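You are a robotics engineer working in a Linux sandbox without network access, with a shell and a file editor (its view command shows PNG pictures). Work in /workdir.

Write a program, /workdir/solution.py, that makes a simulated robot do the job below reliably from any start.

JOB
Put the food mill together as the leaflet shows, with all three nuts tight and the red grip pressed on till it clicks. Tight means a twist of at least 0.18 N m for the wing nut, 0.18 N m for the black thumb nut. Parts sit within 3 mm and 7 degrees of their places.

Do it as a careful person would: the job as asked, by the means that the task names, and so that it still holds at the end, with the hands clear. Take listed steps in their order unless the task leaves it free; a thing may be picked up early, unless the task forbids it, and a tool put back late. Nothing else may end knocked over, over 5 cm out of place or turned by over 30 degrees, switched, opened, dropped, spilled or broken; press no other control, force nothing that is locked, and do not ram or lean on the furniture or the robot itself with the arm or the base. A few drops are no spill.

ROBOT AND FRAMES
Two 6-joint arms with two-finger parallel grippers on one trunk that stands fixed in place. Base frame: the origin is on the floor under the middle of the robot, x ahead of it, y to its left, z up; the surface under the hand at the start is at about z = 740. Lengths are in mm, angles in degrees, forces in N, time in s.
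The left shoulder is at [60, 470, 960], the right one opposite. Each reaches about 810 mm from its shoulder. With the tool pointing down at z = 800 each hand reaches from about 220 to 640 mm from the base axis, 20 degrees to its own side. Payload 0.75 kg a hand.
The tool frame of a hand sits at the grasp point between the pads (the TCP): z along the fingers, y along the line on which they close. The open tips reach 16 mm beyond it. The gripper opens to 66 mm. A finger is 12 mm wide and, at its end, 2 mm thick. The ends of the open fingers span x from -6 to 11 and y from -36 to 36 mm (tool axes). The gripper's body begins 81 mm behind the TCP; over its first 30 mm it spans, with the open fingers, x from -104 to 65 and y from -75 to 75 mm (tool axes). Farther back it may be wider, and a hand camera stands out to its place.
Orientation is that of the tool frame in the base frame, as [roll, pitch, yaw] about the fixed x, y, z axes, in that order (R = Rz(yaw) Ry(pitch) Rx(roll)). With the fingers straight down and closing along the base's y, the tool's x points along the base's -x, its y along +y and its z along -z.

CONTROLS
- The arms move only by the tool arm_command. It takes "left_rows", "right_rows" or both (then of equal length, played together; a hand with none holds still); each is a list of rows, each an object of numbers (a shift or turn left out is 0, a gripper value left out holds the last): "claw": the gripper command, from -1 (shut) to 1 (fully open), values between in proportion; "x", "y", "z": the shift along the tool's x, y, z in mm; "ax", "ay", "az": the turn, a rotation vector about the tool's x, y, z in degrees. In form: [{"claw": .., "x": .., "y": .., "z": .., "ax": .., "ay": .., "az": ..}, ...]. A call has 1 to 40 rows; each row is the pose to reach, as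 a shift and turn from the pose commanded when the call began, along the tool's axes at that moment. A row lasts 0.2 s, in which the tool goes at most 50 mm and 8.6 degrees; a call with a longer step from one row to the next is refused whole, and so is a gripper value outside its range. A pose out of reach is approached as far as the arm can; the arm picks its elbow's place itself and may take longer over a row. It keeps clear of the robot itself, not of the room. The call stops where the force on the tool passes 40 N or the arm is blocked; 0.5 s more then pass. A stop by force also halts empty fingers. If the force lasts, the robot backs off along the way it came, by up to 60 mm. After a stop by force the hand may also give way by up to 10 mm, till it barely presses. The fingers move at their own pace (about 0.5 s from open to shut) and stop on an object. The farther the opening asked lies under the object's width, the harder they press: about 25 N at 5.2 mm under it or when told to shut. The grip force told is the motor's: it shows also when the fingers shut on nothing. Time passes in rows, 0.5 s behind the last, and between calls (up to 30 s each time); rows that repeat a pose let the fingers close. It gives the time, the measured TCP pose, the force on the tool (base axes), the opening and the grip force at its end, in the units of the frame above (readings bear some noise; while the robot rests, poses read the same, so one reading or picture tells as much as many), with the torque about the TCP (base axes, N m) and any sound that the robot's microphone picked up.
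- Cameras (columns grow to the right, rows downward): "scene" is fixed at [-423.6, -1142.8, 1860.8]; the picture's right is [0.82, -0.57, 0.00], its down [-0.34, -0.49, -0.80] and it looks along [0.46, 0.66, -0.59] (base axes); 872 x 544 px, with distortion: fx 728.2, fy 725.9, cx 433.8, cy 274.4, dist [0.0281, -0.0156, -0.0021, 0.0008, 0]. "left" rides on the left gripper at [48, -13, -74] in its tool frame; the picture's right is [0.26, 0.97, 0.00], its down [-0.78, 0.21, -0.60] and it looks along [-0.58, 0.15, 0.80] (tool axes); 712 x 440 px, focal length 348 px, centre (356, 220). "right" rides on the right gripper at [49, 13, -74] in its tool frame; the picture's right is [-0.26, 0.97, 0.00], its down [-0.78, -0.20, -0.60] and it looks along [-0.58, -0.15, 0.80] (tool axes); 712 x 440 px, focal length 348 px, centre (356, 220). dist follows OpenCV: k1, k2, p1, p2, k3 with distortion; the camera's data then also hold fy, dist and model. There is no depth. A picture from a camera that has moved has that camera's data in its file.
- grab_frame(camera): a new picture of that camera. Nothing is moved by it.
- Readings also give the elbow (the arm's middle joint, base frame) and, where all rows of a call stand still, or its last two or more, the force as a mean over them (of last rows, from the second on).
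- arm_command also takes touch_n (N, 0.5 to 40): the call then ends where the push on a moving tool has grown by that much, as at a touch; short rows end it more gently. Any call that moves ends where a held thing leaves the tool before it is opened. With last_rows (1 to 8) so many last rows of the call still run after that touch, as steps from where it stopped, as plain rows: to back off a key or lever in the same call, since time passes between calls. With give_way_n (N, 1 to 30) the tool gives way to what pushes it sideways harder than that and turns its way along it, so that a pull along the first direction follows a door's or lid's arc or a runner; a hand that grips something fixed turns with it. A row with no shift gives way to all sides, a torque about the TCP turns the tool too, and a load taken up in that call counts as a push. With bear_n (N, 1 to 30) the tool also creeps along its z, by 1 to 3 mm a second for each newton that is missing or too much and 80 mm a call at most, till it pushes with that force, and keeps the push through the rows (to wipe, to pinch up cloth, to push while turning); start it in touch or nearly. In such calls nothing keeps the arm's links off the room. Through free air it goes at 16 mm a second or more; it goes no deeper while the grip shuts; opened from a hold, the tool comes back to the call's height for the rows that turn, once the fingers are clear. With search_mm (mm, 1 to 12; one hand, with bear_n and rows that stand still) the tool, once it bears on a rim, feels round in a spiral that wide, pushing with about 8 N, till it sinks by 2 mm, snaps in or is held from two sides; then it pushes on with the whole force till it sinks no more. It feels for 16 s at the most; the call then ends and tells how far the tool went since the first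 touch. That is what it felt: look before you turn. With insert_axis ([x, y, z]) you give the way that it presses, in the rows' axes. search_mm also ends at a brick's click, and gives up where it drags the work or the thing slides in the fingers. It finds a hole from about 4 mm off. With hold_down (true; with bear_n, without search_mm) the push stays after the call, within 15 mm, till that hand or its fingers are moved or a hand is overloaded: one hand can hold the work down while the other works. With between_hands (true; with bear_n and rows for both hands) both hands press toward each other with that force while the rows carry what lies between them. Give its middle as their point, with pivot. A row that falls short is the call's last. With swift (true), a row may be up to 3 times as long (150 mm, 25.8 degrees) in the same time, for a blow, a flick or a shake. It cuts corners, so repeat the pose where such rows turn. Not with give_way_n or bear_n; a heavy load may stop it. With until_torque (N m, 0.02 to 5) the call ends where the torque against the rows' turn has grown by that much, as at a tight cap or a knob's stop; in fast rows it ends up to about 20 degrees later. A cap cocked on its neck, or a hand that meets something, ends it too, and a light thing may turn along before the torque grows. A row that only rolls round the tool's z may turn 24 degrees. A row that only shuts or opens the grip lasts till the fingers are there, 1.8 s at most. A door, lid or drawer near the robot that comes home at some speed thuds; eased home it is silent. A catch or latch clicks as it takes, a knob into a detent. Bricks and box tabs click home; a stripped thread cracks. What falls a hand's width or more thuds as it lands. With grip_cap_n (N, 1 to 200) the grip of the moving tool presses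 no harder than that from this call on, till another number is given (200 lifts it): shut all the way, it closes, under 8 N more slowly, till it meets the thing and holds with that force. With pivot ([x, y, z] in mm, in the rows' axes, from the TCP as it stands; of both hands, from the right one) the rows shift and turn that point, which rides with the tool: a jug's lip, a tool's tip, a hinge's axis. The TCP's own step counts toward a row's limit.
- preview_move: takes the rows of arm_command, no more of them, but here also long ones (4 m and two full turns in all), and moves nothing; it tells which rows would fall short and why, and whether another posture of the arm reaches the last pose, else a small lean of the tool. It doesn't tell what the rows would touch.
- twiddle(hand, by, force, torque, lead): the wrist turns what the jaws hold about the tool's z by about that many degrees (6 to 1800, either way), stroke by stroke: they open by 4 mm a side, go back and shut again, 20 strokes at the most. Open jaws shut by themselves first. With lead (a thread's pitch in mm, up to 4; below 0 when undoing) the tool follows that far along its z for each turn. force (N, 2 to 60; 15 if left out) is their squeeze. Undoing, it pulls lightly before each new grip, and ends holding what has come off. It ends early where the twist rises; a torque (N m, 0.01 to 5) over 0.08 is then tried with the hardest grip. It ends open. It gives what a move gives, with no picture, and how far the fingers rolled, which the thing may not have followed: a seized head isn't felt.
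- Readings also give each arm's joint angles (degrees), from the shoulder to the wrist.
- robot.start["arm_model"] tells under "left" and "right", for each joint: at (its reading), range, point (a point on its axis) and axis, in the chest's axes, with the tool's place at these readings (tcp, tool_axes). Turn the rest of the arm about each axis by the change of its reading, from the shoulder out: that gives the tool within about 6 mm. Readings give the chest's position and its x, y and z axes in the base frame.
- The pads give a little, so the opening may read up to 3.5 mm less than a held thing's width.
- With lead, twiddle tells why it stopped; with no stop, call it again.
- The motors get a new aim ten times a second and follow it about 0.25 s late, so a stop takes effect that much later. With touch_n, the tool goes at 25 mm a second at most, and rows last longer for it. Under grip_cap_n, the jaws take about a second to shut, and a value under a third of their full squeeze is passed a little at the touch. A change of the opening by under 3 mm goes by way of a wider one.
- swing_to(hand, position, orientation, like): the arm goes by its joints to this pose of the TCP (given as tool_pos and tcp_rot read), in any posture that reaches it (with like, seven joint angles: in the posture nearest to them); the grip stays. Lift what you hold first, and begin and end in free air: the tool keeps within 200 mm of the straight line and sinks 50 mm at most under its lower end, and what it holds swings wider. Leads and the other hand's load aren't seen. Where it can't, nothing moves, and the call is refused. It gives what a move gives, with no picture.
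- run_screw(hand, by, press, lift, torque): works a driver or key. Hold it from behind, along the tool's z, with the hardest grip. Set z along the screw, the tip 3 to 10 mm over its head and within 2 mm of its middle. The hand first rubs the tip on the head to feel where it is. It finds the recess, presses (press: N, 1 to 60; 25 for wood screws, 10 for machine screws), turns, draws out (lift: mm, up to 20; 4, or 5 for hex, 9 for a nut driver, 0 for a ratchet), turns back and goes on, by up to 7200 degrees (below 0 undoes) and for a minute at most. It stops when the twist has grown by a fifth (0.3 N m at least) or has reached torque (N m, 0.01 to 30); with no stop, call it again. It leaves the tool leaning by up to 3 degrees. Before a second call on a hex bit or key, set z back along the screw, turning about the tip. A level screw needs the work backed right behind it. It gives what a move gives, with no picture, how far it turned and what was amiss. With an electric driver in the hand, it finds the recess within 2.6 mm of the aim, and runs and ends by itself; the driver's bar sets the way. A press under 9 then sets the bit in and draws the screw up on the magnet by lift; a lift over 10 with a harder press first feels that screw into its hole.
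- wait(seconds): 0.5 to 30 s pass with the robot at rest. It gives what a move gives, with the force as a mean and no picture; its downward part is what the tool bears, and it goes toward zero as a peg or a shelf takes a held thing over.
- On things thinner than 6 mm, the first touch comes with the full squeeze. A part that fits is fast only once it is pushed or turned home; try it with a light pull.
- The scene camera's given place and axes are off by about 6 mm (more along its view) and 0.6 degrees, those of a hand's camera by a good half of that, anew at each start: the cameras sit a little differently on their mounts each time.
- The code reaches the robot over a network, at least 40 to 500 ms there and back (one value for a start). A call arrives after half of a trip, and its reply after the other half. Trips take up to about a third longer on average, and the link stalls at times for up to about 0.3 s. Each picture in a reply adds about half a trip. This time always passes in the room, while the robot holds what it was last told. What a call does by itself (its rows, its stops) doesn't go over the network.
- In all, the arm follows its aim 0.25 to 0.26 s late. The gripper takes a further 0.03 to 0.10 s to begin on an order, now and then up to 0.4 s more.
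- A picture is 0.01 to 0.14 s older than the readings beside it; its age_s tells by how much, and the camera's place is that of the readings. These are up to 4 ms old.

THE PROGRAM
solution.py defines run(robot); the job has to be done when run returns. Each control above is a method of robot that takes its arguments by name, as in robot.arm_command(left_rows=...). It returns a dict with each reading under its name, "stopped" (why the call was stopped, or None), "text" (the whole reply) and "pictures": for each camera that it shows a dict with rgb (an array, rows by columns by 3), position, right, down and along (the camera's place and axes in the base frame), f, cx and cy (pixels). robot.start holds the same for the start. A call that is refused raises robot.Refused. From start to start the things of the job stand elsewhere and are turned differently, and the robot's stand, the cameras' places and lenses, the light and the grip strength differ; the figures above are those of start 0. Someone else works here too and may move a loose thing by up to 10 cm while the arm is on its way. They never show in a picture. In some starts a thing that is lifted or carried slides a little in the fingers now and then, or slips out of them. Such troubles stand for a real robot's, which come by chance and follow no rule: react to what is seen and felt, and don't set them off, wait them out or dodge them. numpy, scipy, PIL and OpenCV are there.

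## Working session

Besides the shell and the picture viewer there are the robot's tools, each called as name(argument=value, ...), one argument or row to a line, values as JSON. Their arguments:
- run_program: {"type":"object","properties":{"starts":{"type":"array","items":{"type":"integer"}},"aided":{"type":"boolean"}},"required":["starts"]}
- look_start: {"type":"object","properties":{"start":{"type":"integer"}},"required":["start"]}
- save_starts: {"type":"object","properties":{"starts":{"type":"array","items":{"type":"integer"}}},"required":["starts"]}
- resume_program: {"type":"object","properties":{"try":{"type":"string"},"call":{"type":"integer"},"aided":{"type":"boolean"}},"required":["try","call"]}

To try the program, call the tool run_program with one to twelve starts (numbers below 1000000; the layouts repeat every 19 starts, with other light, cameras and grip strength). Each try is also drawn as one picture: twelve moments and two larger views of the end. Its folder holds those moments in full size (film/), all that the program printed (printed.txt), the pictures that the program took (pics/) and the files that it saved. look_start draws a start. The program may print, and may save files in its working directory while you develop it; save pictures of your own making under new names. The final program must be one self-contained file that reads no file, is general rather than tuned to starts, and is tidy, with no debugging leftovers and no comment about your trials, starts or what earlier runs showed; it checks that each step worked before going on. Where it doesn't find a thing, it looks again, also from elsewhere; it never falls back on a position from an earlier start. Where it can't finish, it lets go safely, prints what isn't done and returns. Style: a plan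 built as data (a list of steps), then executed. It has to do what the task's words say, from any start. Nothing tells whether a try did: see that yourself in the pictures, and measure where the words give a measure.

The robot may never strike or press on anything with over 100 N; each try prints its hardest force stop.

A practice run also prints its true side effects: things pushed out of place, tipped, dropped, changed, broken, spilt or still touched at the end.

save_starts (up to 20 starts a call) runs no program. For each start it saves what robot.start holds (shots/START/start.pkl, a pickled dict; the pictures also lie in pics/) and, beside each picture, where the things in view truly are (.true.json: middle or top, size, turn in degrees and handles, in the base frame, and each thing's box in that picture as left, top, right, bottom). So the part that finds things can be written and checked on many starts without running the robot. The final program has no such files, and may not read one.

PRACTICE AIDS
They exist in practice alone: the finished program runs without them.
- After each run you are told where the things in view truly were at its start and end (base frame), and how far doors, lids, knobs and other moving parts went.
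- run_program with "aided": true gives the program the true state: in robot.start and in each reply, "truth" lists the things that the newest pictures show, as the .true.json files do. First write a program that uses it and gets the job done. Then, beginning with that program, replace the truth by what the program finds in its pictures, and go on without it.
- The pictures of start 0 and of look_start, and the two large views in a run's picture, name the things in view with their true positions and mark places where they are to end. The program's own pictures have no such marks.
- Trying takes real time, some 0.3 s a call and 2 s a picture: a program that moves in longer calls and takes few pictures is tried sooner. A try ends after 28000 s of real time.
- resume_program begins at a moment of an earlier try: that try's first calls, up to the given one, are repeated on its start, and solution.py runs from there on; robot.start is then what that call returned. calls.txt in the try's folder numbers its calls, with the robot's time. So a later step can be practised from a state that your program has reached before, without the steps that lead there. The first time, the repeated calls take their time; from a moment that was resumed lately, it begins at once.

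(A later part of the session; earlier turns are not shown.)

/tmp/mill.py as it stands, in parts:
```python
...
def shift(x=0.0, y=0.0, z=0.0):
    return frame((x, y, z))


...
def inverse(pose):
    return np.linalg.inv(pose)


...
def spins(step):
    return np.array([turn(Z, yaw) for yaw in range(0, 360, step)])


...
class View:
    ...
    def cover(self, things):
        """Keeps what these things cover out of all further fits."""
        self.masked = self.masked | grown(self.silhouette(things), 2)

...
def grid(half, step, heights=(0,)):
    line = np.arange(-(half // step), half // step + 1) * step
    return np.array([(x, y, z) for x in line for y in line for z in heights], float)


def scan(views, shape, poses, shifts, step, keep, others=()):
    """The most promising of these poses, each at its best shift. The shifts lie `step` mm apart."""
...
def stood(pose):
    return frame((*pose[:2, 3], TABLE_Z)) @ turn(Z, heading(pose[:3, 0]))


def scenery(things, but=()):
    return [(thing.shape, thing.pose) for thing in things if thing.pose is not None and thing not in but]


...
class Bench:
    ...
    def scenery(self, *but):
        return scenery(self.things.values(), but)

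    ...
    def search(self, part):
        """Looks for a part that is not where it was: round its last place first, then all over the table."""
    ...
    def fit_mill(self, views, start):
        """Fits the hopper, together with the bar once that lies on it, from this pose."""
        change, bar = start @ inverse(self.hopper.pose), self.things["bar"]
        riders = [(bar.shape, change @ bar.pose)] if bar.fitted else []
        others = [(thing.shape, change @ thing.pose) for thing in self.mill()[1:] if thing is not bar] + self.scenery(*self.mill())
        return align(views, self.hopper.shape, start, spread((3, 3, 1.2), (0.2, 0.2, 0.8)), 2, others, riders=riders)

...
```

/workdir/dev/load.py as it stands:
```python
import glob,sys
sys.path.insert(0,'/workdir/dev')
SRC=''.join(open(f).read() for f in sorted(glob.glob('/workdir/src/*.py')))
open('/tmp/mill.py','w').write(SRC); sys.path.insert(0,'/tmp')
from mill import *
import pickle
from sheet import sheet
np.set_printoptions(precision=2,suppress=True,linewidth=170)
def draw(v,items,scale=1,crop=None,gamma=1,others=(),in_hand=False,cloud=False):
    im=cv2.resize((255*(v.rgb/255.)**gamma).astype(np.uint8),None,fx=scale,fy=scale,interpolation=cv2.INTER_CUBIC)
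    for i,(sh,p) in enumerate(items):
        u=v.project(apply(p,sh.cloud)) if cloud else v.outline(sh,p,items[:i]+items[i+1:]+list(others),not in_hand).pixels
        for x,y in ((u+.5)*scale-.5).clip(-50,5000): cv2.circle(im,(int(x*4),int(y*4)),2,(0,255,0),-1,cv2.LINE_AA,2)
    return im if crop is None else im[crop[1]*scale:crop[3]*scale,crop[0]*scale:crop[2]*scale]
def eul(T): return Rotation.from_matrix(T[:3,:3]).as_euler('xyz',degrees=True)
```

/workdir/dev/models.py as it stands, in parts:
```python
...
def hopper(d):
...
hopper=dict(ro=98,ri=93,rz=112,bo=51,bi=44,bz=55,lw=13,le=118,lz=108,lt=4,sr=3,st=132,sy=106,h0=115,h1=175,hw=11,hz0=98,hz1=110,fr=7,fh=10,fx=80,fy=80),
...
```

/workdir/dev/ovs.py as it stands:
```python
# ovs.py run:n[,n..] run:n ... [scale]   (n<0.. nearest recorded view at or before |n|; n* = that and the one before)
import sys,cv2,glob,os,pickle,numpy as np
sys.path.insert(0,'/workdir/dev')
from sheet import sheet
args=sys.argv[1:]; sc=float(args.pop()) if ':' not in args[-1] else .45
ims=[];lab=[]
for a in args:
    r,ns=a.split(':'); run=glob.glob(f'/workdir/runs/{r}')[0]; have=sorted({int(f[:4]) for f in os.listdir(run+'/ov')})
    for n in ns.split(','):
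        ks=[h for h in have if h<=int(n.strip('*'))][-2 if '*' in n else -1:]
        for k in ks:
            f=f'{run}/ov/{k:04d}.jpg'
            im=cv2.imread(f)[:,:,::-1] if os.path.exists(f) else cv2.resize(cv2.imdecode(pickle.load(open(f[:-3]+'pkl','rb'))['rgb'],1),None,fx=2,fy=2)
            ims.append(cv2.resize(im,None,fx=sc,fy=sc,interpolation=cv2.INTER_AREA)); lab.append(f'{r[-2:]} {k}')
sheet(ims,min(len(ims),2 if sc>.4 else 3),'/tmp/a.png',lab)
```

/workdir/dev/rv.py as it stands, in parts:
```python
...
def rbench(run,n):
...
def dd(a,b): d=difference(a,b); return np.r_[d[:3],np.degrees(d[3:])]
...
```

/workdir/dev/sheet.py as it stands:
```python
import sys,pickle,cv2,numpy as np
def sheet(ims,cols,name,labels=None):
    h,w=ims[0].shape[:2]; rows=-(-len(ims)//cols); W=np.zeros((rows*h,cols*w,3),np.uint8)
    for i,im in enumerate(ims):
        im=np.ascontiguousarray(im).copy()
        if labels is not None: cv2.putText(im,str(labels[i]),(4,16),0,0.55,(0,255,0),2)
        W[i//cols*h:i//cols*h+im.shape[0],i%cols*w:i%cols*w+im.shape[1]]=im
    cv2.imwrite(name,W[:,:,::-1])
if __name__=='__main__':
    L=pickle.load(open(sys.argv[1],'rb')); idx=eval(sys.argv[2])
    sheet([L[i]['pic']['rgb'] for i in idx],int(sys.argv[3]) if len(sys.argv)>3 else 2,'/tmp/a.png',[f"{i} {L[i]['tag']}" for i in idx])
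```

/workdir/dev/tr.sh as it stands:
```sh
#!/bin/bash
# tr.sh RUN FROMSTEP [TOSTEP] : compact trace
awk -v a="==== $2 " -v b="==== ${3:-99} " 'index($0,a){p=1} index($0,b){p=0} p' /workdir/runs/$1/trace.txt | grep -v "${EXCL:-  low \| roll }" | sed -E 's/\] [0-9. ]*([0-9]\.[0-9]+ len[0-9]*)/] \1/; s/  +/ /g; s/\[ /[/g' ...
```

View /tmp/a.png

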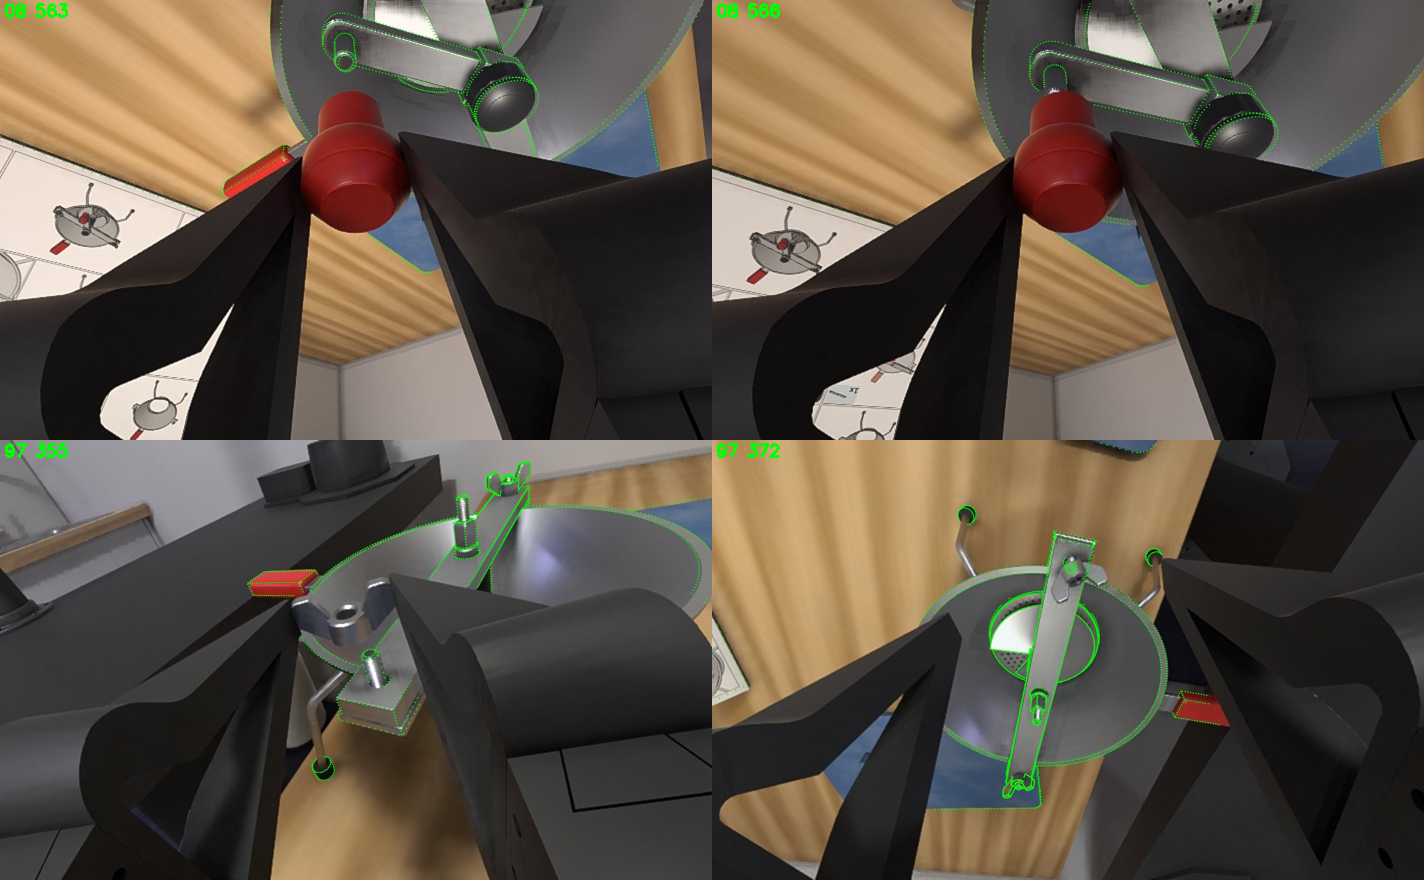

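View /tmp/b.png

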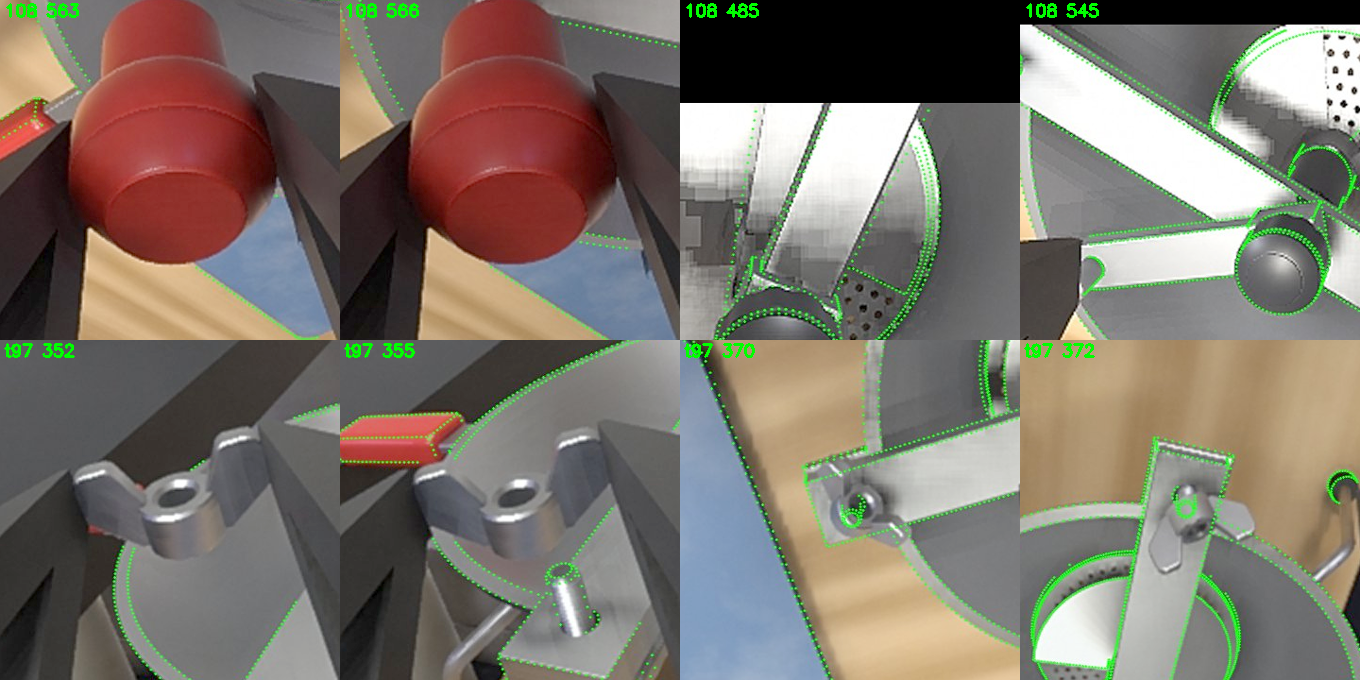

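```bash
cd /workdir/dev; EXCL="XXX" W=150 ./tr.sh 033_start79 7 8 | awk '/ roll /{r++; if(r%4!=0)next} {print}' | head -70
```

```text
[282 516s] ==== 7 screw on the first wing nut (cpu 66)
[288 534s] locate first wing nut [330.1 -314.5 741.1] t0 [-0.3 -0.7 0.7 -1.3 1.9 -1. ] 0.64 len822 | true-off [-2.9 0.4 1.5] tilt 0 z [740.0, 757.0]
[288 534s] take first wing nut right cost 1.2 hold 4.5 tilt 7->7 open 30/30 to [422.6 -37.8 866.2] t0
[291 539s] settle [-0.4 -0.5 0.4]
[294 542s] grip o12.9 [1.5 0.1 0.1 -0.1 0.3 -0. ] 0.56 len425
[297 551s] grip o12.9 [0.1 -0. -0.2 -0.1 -0.4 0.1] 0.53 len424
[297 551s] track True [0.2 -2.2 -0. -0.1 -0.2 -0.1] 0.65 len1875
[300 554s] grip o12.9 [0.2 0. 0. 0.1 -1.2 -0.1] 0.50 len425
[300 554s] track True [0.4 0.2 0.4 0. -0. 0. ] 0.30 len1485
[301 558s] settle [0. 0.5 -0.5]
[302 560s] low [0. -0.5 -1.3 -0.1 0.1 -0.1] z 126.5 F [-1. -2.7 4.3]
[303 561s] low [0.2 -0.5 2.1 -0.1 0.1 -0.1] z 126.4 F [-0.2 0.6 8.8]
[303 561s] lower -> -0.4 F [-0.2 0.6 8.8]
[303 561s] let go first wing nut [422.7 -40.2 866.4] t0
[310 573s] mill True [0.7 -0. 0.2 -0.1 0.1 0. ] 0.83 len3465
[310 573s] on mill paddle [-0.2 -0.8 0. -0. 0. 0.2] 0.62 len623
[310 573s] inspect first wing nut [-0.4 -0.1 0.5 0.8 0.5 -15.2] 0.64 len670 | true-off [-1.8 0.2 2. ] tilt 0 z [866.0, 883.0]
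[313 582s] track True [-0.9 0.4 -0.6 0.2 -0.1 -0.4] 0.26 len2116
[313 582s] on mill first wing nut [0.4 0.1 0. -0. -0. 0.5] 0.54 len481
[317 588s] settle [0. -0.2 -0.7]
[326 624s] roll 180 True z 139.6 o 12.8 T 0.04 F [-4.5 -7.2 -0.3]
[334 658s] roll 180 True z 140.7 o 12.1 T 0.02 F [4.4 3.6 2.1]
[342 691s] roll 180 True z 138.0 o 12.1 T 0.05 F [-2.7 -3.5 0.3]
[347 701s] roll 5 True z 139.6 o 12.1 T 0.34 F [-7.9 -11.5 0.3]
[354 713s] mill True [0.3 -0.8 0.9 -0.2 -0.2 -0.6] 0.74 len3500
[354 713s] on mill paddle [-0.3 -0.7 0. -0. 0. 0.3] 0.58 len669
[354 713s] inspect first wing nut [0. -0.3 -3.7 -0.8 0.2 87.6] 0.59 len679 | true-off [-3.5 -0.2 4.3] tilt 0 z [860.0, 877.0]
[354 713s] TROUBLE Trouble('the first wing nut is not down on its seat') <tighten:2174 <screw_on:2182 <carry_out:2219
[358 720s] mill True [0.8 -0.8 -0. 0. 0.2 -0. ] 0.68 len3622
[358 720s] on mill paddle [-0. 0.2 -0. -0. 0. 1. ] 0.53 len678
[358 720s] inspect first wing nut [0.2 0. -3.9 0.7 -1. -92.4] 0.55 len648 | true-off [-2.2 -0.8 3.9] tilt 0 z [860.0, 877.0]
[360 724s] track True [-0.8 1.4 -1.6 0.1 -0.3 -0. ] 0.30 len2310
[360 724s] on mill first wing nut [0.3 -0.3 0. -0. 0. 0. ] 0.30 len433
[361 727s] settle [0.6 -0. 0.4]
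[373 746s] mill True [-1. -0.7 1.1 0. 0.1 -0.9] 0.72 len3665
[373 746s] on mill paddle [0. -0.1 0. 0. -0. -0.4] 0.61 len672
[373 746s] inspect first wing nut [-0. -0.3 -3.5 -0.8 0.5 85.7] 0.59 len664 | true-off [-3.2 0.3 3.8] tilt 0 z [860.0, 877.0]
[373 746s] TROUBLE Trouble('the first wing nut is not down on its seat') <tighten:2174 <screw_on:2182 <carry_out:2219
[377 754s] mill True [0.1 -0.4 0.2 -0.2 0. -0.1] 0.69 len3689
[377 754s] on mill paddle [-0. 0. -0. 0. -0. -0.1] 0.53 len751
[377 754s] inspect first wing nut [0.3 -0.3 -4. -0.7 -0.3 86.1] 0.54 len656 | true-off [-3. 0.2 3.8] tilt 0 z [860.0, 877.0]
[379 758s] track True [-0.6 1. -1.2 0.2 -0. 0.1] 0.33 len2275
[379 758s] on mill first wing nut [0.3 0.1 0. 0. -0. -1. ] 0.29 len433
[386 767s] settle [-0.9 -1.2 -1.6]
[389 771s] roll 129 False z 137.9 o 12.2 T -0.05 F [-2.2 -3.3 0. ]
[398 786s] mill True [-0.5 0.6 0.6 -0.1 0. -2.1] 0.69 len3669
[398 786s] on mill paddle [-0. 0.1 -0. -0. 0. 0.1] 0.59 len705
[398 786s] inspect first wing nut [0.3 -0.4 -4. -0.4 -0.8 -98.1] 0.64 len654 | true-off [-2.8 0.4 3.2] tilt 0 z [860.0, 877.0]
[398 786s] TROUBLE Trouble('the first wing nut is not down on its seat') <tighten:2174 <screw_on:2182 <carry_out:2219
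[403 796s] mill True [0. -0.4 0. -0.1 -0.1 0.1] 0.65 len3709
[403 796s] on mill paddle [-0.1 -0.2 0. 0. -0. -1.1] 0.63 len512
[403 796s] inspect first wing nut [0.3 -0.1 -4.5 0.2 -0.8 -98.1] 0.68 len644 | true-off [-2.9 0.5 2.9] tilt 0 z [860.0, 877.0]
[405 801s] track True [-0.8 1.3 -0.7 0.2 -0. 0.2] 0.20 len2442
[405 801s] on mill first wing nut [0.3 -0.1 0. 0. -0. -1.1] 0.30 len432
[409 807s] settle [0. 0.2 0.5]
[413 812s] roll 5 True z 140.1 o 12.5 T 0.23 F [-1.2 -0.3 0.3]
[422 828s] mill True [-1. -0.6 1.2 -0.1 0.1 -1.2] 0.65 len3591
[422 828s] on mill paddle [0.1 -0.1 0. 0. -0. -0.5] 0.55 len470
[422 828s] inspect first wing nut [0.4 0.1 -5.7 1.3 0.6 -98.7] 0.66 len609 | true-off [-2.3 -0.1 2. ] tilt 0 z [860.0, 877.0]
```

```bash
cd /workdir/dev; EXCL="XXX" W=150 ./tr.sh 033_start102 7 8 | head -32;  EXCL="roll" W=150 ./tr.sh 033_start85 10 11 | awk '/ low /{r++; if(r%5!=1)next} {print}' | head -36; cd ..; cat > dev/lows.py <<'E'
import re,glob,sys
for f in sorted(glob.glob(f'/workdir/runs/{sys.argv[1]}/trace.txt')):
    step=None; lows=[]; out=[]
    for l in open(f):
        m=re.search(r'==== (\d+)',l)
        if m: step=int(m.group(1))
        if '   low' in l: lows.append(float(re.search(r' z ([\d.-]+)',l).group(1)))
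        m=re.search(r'lower -> ([\d.-]+)',l)
        if m: out.append((step,m.group(1),len(lows))); lows=[]
        if 'caught' in l: out.append((step,'X',len(lows))); lows=[]
    print(f.split('/')[3].replace('start',''), ' '.join(f'{s}:{v}({n})' for s,v,n in out))
E
python dev/lows.py '033*'
```

```text
[265 526s] ==== 7 screw on the first wing nut (cpu 67)
[271 545s] locate first wing nut [601.2 -245.7 750.5] t0 [0.3 0.1 0.7 -0.1 0.6 0.3] 0.45 len812 | true-off [1.3 2.3 1.9] tilt 0 z [749.0, 766.0]
[271 545s] take first wing nut right cost 1.0 hold 4.5 tilt 7->7 open 30/30 to [415. -52.3 866.1] t0
[274 553s] settle [-0.5 0.4 0.6]
[277 557s] grip o13.1 [-0.7 0.1 0.1 0.3 0.5 0.1] 0.62 len472
[279 561s] grip o13.1 [0. 0.1 0. 0.1 0. -0.1] 0.51 len451
[279 561s] track True [0.6 0.2 -0.5 -0. -0.1 -0.2] 0.58 len1661
[282 566s] grip o13.1 [0.1 -0.1 -0.1 -0.2 0.2 -0.4] 0.56 len467
[282 566s] track True [0.4 -0.8 0.1 -0. -0. -0.1] 0.55 len1416
[284 570s] settle [0.7 0.3 0.1]
[285 572s] low [1.5 1.5 3.4 0.2 -0.4 0.1] z 130.2 F [3.9 4.5 9. ]
[286 574s] low [1.5 0.3 -1.3 0.4 -0.1 -0.4] z 124.9 F [2.5 2.6 3.6]
[287 575s] low [1.5 0.2 1.6 0.2 -0.2 -0.2] z 124.9 F [-0.4 -0.8 3.3]
[287 575s] lower -> -0.9 F [-0.4 -0.8 3.3]
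[287 575s] let go first wing nut [416. -52.6 864.9] t0
[294 587s] mill True [-1.6 -1.7 1.8 -0.3 0. 0.2] 0.64 len3512
[294 587s] on mill paddle [0.3 -0.1 0. -0. -0. -0.2] 0.52 len690
[294 587s] inspect first wing nut [-0. -0.1 0.1 -0.5 -0.1 37.9] 0.60 len652 | true-off [0.9 2.2 2.8] tilt 0 z [866.0, 883.0]
[296 592s] track True [1.1 1.1 -2.9 0.4 -0. -0.2] 0.42 len1661
[296 592s] on mill first wing nut [0.1 0.3 0. 0. -0. 0.4] 0.53 len469
[303 602s] settle [0.2 -0.5 -1.3]
[306 607s] roll 87 True z 136.8 o 13.0 T 0.10 F [2.7 3.4 1.3]
[308 616s] roll 180 True z 138.4 o 12.3 T 0.06 F [0.5 0.4 -0.9]
[310 626s] roll 180 True z 138.5 o 12.3 T 0.01 F [1.6 0.8 0.2]
[312 635s] roll 180 True z 139.0 o 12.2 T 0.01 F [-0.8 -1. -0.2]
[314 643s] roll 180 True z 137.4 o 12.2 T 0.09 F [-3.8 -4.7 -0.4]
[315 647s] TROUBLE Trouble('the fingers did not shut on the first wing nut as they should') <screw_down:2111 <tighten:2166 <screw_on:2182 <carry_out:2
[321 658s] mill True [-3.7 3.4 2.4 -0.5 -0.2 -1.9] 0.70 len3292
[321 658s] on mill paddle [0.4 0.9 -0. -0. 0. 0.3] 0.67 len568
[321 658s] inspect first wing nut [0.2 0.1 -2.9 0.1 -1.6 135.9] 0.51 len654 | true-off [1.9 2.5 1.6] tilt 0 z [864.0, 881.0]
[324 667s] track True [-1.1 1.3 -0.9 0.5 0. -0.5] 0.16 len2516
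[324 667s] on mill first wing nut [0.1 0.3 0. -0. -0. 0.7] 0.40 len437
[450 1018s] ==== 10 screw on the thumb nut (cpu 82)
[456 1035s] locate thumb nut [320.7 -150.7 757. ] t179 [-0.7 -0.9 2.9 -0.3 0.5 -0.8] 0.52 len1084 | true-off [-1.4 -3.7 0.6] tilt 0 z [740.0, 757.0]
[456 1035s] take thumb nut right cost 36.5 hold 7.5 tilt 6->5 open 42/42 to [375. -175. 765.8] t180
[465 1053s] settle [-0. -0.1 1.7]
[468 1057s] grip o24.6 [-1.6 0.1 -0.1 0.1 0.2 0. ] 0.60 len521
[471 1061s] grip o24.6 [-0.2 0.1 0.2 0.1 1.4 -0. ] 0.57 len530
[472 1064s] let go thumb nut [374.3 -174.9 764.7] t180
[480 1078s] locate thumb nut [373.7 -176.1 750.4] t1 [-0.2 -0.9 -14.3 174.1 44.3 -0.1] 0.62 len1023 | true-off [-1.3 -4. 1.9] tilt 0 z [749.0, 766.0]
[480 1078s] take thumb nut right cost 1.0 hold 7.5 tilt 21->21 open 42/42 to [399.6 58.2 883.8] t0
[484 1088s] settle [0.3 -0.4 -0.5]
[487 1092s] grip o24.4 [-1.7 0. 0.7 0.7 0.1 -0.3] 0.67 len510
[490 1099s] grip o24.5 [-0. -0.1 0.5 -0.7 0.9 0.2] 0.80 len494
[490 1099s] track True [-0.3 -2.3 1.2 0. 0.5 0.1] 0.73 len1699
[490 1099s] on mill crank [-0.2 0.9 0. 0. -0. 0.5] 0.46 len624
[493 1103s] grip o24.5 [0.1 0. -0.3 0. -0.3 0. ] 0.79 len487
[493 1103s] track True [3.7 -5. 1.5 -0.1 -0.2 -0.1] 0.23 len1747
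[493 1103s] on mill crank [0. 0. 0. 0. 0. 0.] 0.08 len525
[495 1108s] settle [-0.5 -0.5 -1.2]
[496 1110s] low [1.5 1.2 3. 0.3 -0.1 -0.2] z 150.5 F [3.4 5.4 11.1]
[501 1120s] low [0.4 2. 3.9 0.6 -0.3 0.1] z 150.4 F [11. 18.3 1.2]
[506 1130s] low [0.3 2.5 4.1 0.6 -0.3 -0.2] z 150.7 F [10.7 16.7 1.2]
[511 1140s] low [-1.6 -0.5 -1.2 -0.3 0.2 0.1] z 150.8 F [10.9 16.9 -0.4]
[516 1149s] low [2.3 -0. 4.1 0.2 -0.3 0.1] z 150.7 F [11. 16.2 1.3]
[521 1157s] low [0.6 -0.8 -1.2 -0. -0.1 -0.1] z 150.9 F [12. 17.9 -0.7]
[526 1165s] low [4.2 -0.2 4. 0.6 -0.3 -0.3] z 150.6 F [-0.3 -2.3 7. ]
[531 1175s] low [0.2 2.4 -0.6 0.1 -0.3 0.1] z 151.5 F [11.3 16.4 -2.1]
[533 1178s] TROUBLE Trouble('the thumb nut caught 5 mm short of its seat') <lower:1890 <w:2294 <insert:1926 <put_on:2079 <screw_on:2181 <carry_out:221
[537 1186s] grip o24.5 [-0.1 0. 0.4 0. 0.4 -0. ] 0.82 len488
[538 1189s] let go thumb nut [476. -123.7 750.2] t0
[547 1209s] mill True [-3.4 6.4 -2. 0.1 0. -0.5] 0.52 len4951
[547 1209s] on mill crank [0. 0.3 0. 0. -0. 0.3] 0.52 len1197
[555 1229s] locate thumb nut [476.3 -124.7 750.7] t0 [-0.5 -0.8 0.1 -0.1 -0.2 3.6] 0.55 len1006 | true-off [-1.7 -4.7 2.2] tilt 0 z [749.0, 766.0]
[555 1229s] take thumb nut right cost 1.4 hold 7.5 tilt 28->28 open 42/42 to [400.4 58.1 884.5] t0
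[561 1242s] settle [1.1 -0. 0.3]
[564 1246s] grip o24.8 [-0.4 0.1 -0.1 0.5 -1.3 -0.2] 0.71 len494
[567 1252s] grip o24.8 [-0.3 -0. 0.3 -0. 0.9 -0. ] 0.58 len510
033_100 2:-1.0(2) 3:-1.4(3) 4:0.7(10) 5:-1.2(5) 7:-1.9(2) 8:0.5(4) 9:-0.6(4) 10:0.1(2) 11:-0.4(3)
033_102 2:-0.4(2) 3:-1.0(3) 4:-1.7(10) 5:-0.6(7) 7:-0.9(3) 8:0.8(3) 9:-0.8(4) 10:-0.2(14) 11:0.2(3)
033_108 2:-0.2(2) 3:-2.0(3) 4:-1.7(10) 5:-1.1(5) 7:-0.9(2) 8:0.2(2) 9:-1.4(4) 10:-0.4(2) 11:-1.0(30)
033_79 2:-0.3(2) 3:-1.2(3) 4:-1.3(10) 5:-1.8(25) 7:-0.4(2) 8:-1.6(2) 9:-0.8(17) 10:-0.8(2) 11:-0.2(3)
033_85 2:-0.7(2) 3:-2.1(3) 4:-0.9(11) 5:-0.9(7) 7:0.8(3) 8:0.9(2) 9:0.9(8) 10:X(38) 10:-0.4(2) 11:-0.1(3)
033_86 2:-0.4(2) 3:-1.1(3) 4:-1.9(10) 5:-1.1(5) 7:-2.2(2) 8:0.6(4) 9:-1.3(4) 10:-1.7(2) 11:-1.8(3)
033_89 2:1.4(16) 3:-1.9(3) 4:-1.3(10) 5:-0.0(5) 7:-0.8(2) 8:0.9(8) 9:-1.3(4) 10:-1.1(17) 11:0.6(25)
033_93 2:-0.6(2) 3:-1.1(3) 4:-1.3(10) 5:0.1(5) 7:-1.0(2) 8:0.7(6) 9:-1.4(4) 10:-0.8(2) 11:-0.7(3)
033_94 2:-0.5(2) 3:-1.4(3) 4:-0.8(10) 5:-0.4(5) 7:0.5(2) 8:-0.2(2) 9:-0.4(4) 10:0.7(2) 11:-1.4(3)
033_95 2:-0.6(2) 3:-1.4(3) 4:-1.6(10) 5:-1.1(14) 7:0.9(2) 8:0.5(2) 9:-2.2(4)
033_97 2:-0.2(2) 3:-0.8(3) 4:-1.7(10) 5:-2.2(11) 7:0.4(6) 8:-0.0(2)
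033_99 2:-0.6(2) 3:-1.2(3) 4:-0.8(10) 5:-0.5(15) 7:0.9(24) 8:0.4(2) 9:-0.9(4) 10:-0.2(2) 11:-1.5(3)
```

```bash
cd /workdir/dev; python ovs.py 033_start85:490,493 033_start79:354*  .5; python - <<'E'
from rv import *
b,v,held,d=rbench('033_start85',493); v.cover(held)
pose,others=stood(b.hopper.pose),b.scenery(b.hopper)
starts = scan([v], b.hopper.shape, [shift(z=z) @ pose for z in (0, -2.5, 2.5)], grid(6, 1.5), 1.5, 3, others)
starts += [pose @ spin @ shift(x=2.7) @ inverse(spin) for spin in spins(60)]
for s in [pose]+starts:
    f=b.fit_mill([v],s); print(dd(s,pose)[:3],dd(f.pose,pose),round(f.share,2),int(f.length))
E
```

```text
[0. 0. 0.] [ 1.19  1.46  0.41  0.02 -0.06 -0.19] 0.19 1716
[6.  1.5 2.5] [ 5.69  1.57  2.57  0.05  0.01 -0.37] 0.31 1832
[ 6. -6.  0.] [ 3.74 -5.01  3.1  -0.07  0.1  -0.08] 0.44 1815
[-6.   4.5 -2.5] [-6.14  4.38 -2.44 -0.01  0.02 -0.11] 0.06 1621
[2.69 0.24 0.  ] [ 1.06  0.03  1.33  0.02 -0.13 -0.22] 0.2 1775
[1.14 2.45 0.  ] [ 1.21  2.23  0.27  0.02 -0.07 -0.2 ] 0.2 1752
[-1.55  2.21  0.  ] [-0.44  1.71  0.47 -0.   -0.03  0.55] 0.08 1729
[-2.69 -0.24  0.  ] [-2.41  0.19  0.26 -0.   -0.    0.63] 0.07 1724
[-1.14 -2.45  0.  ] [ 0.35 -0.54  0.77 -0.    0.01  0.44] 0.07 1762
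[ 1.55 -2.21  0.  ] [ 0.76 -2.07  1.99  0.   -0.05 -0.21] 0.23 1747
```

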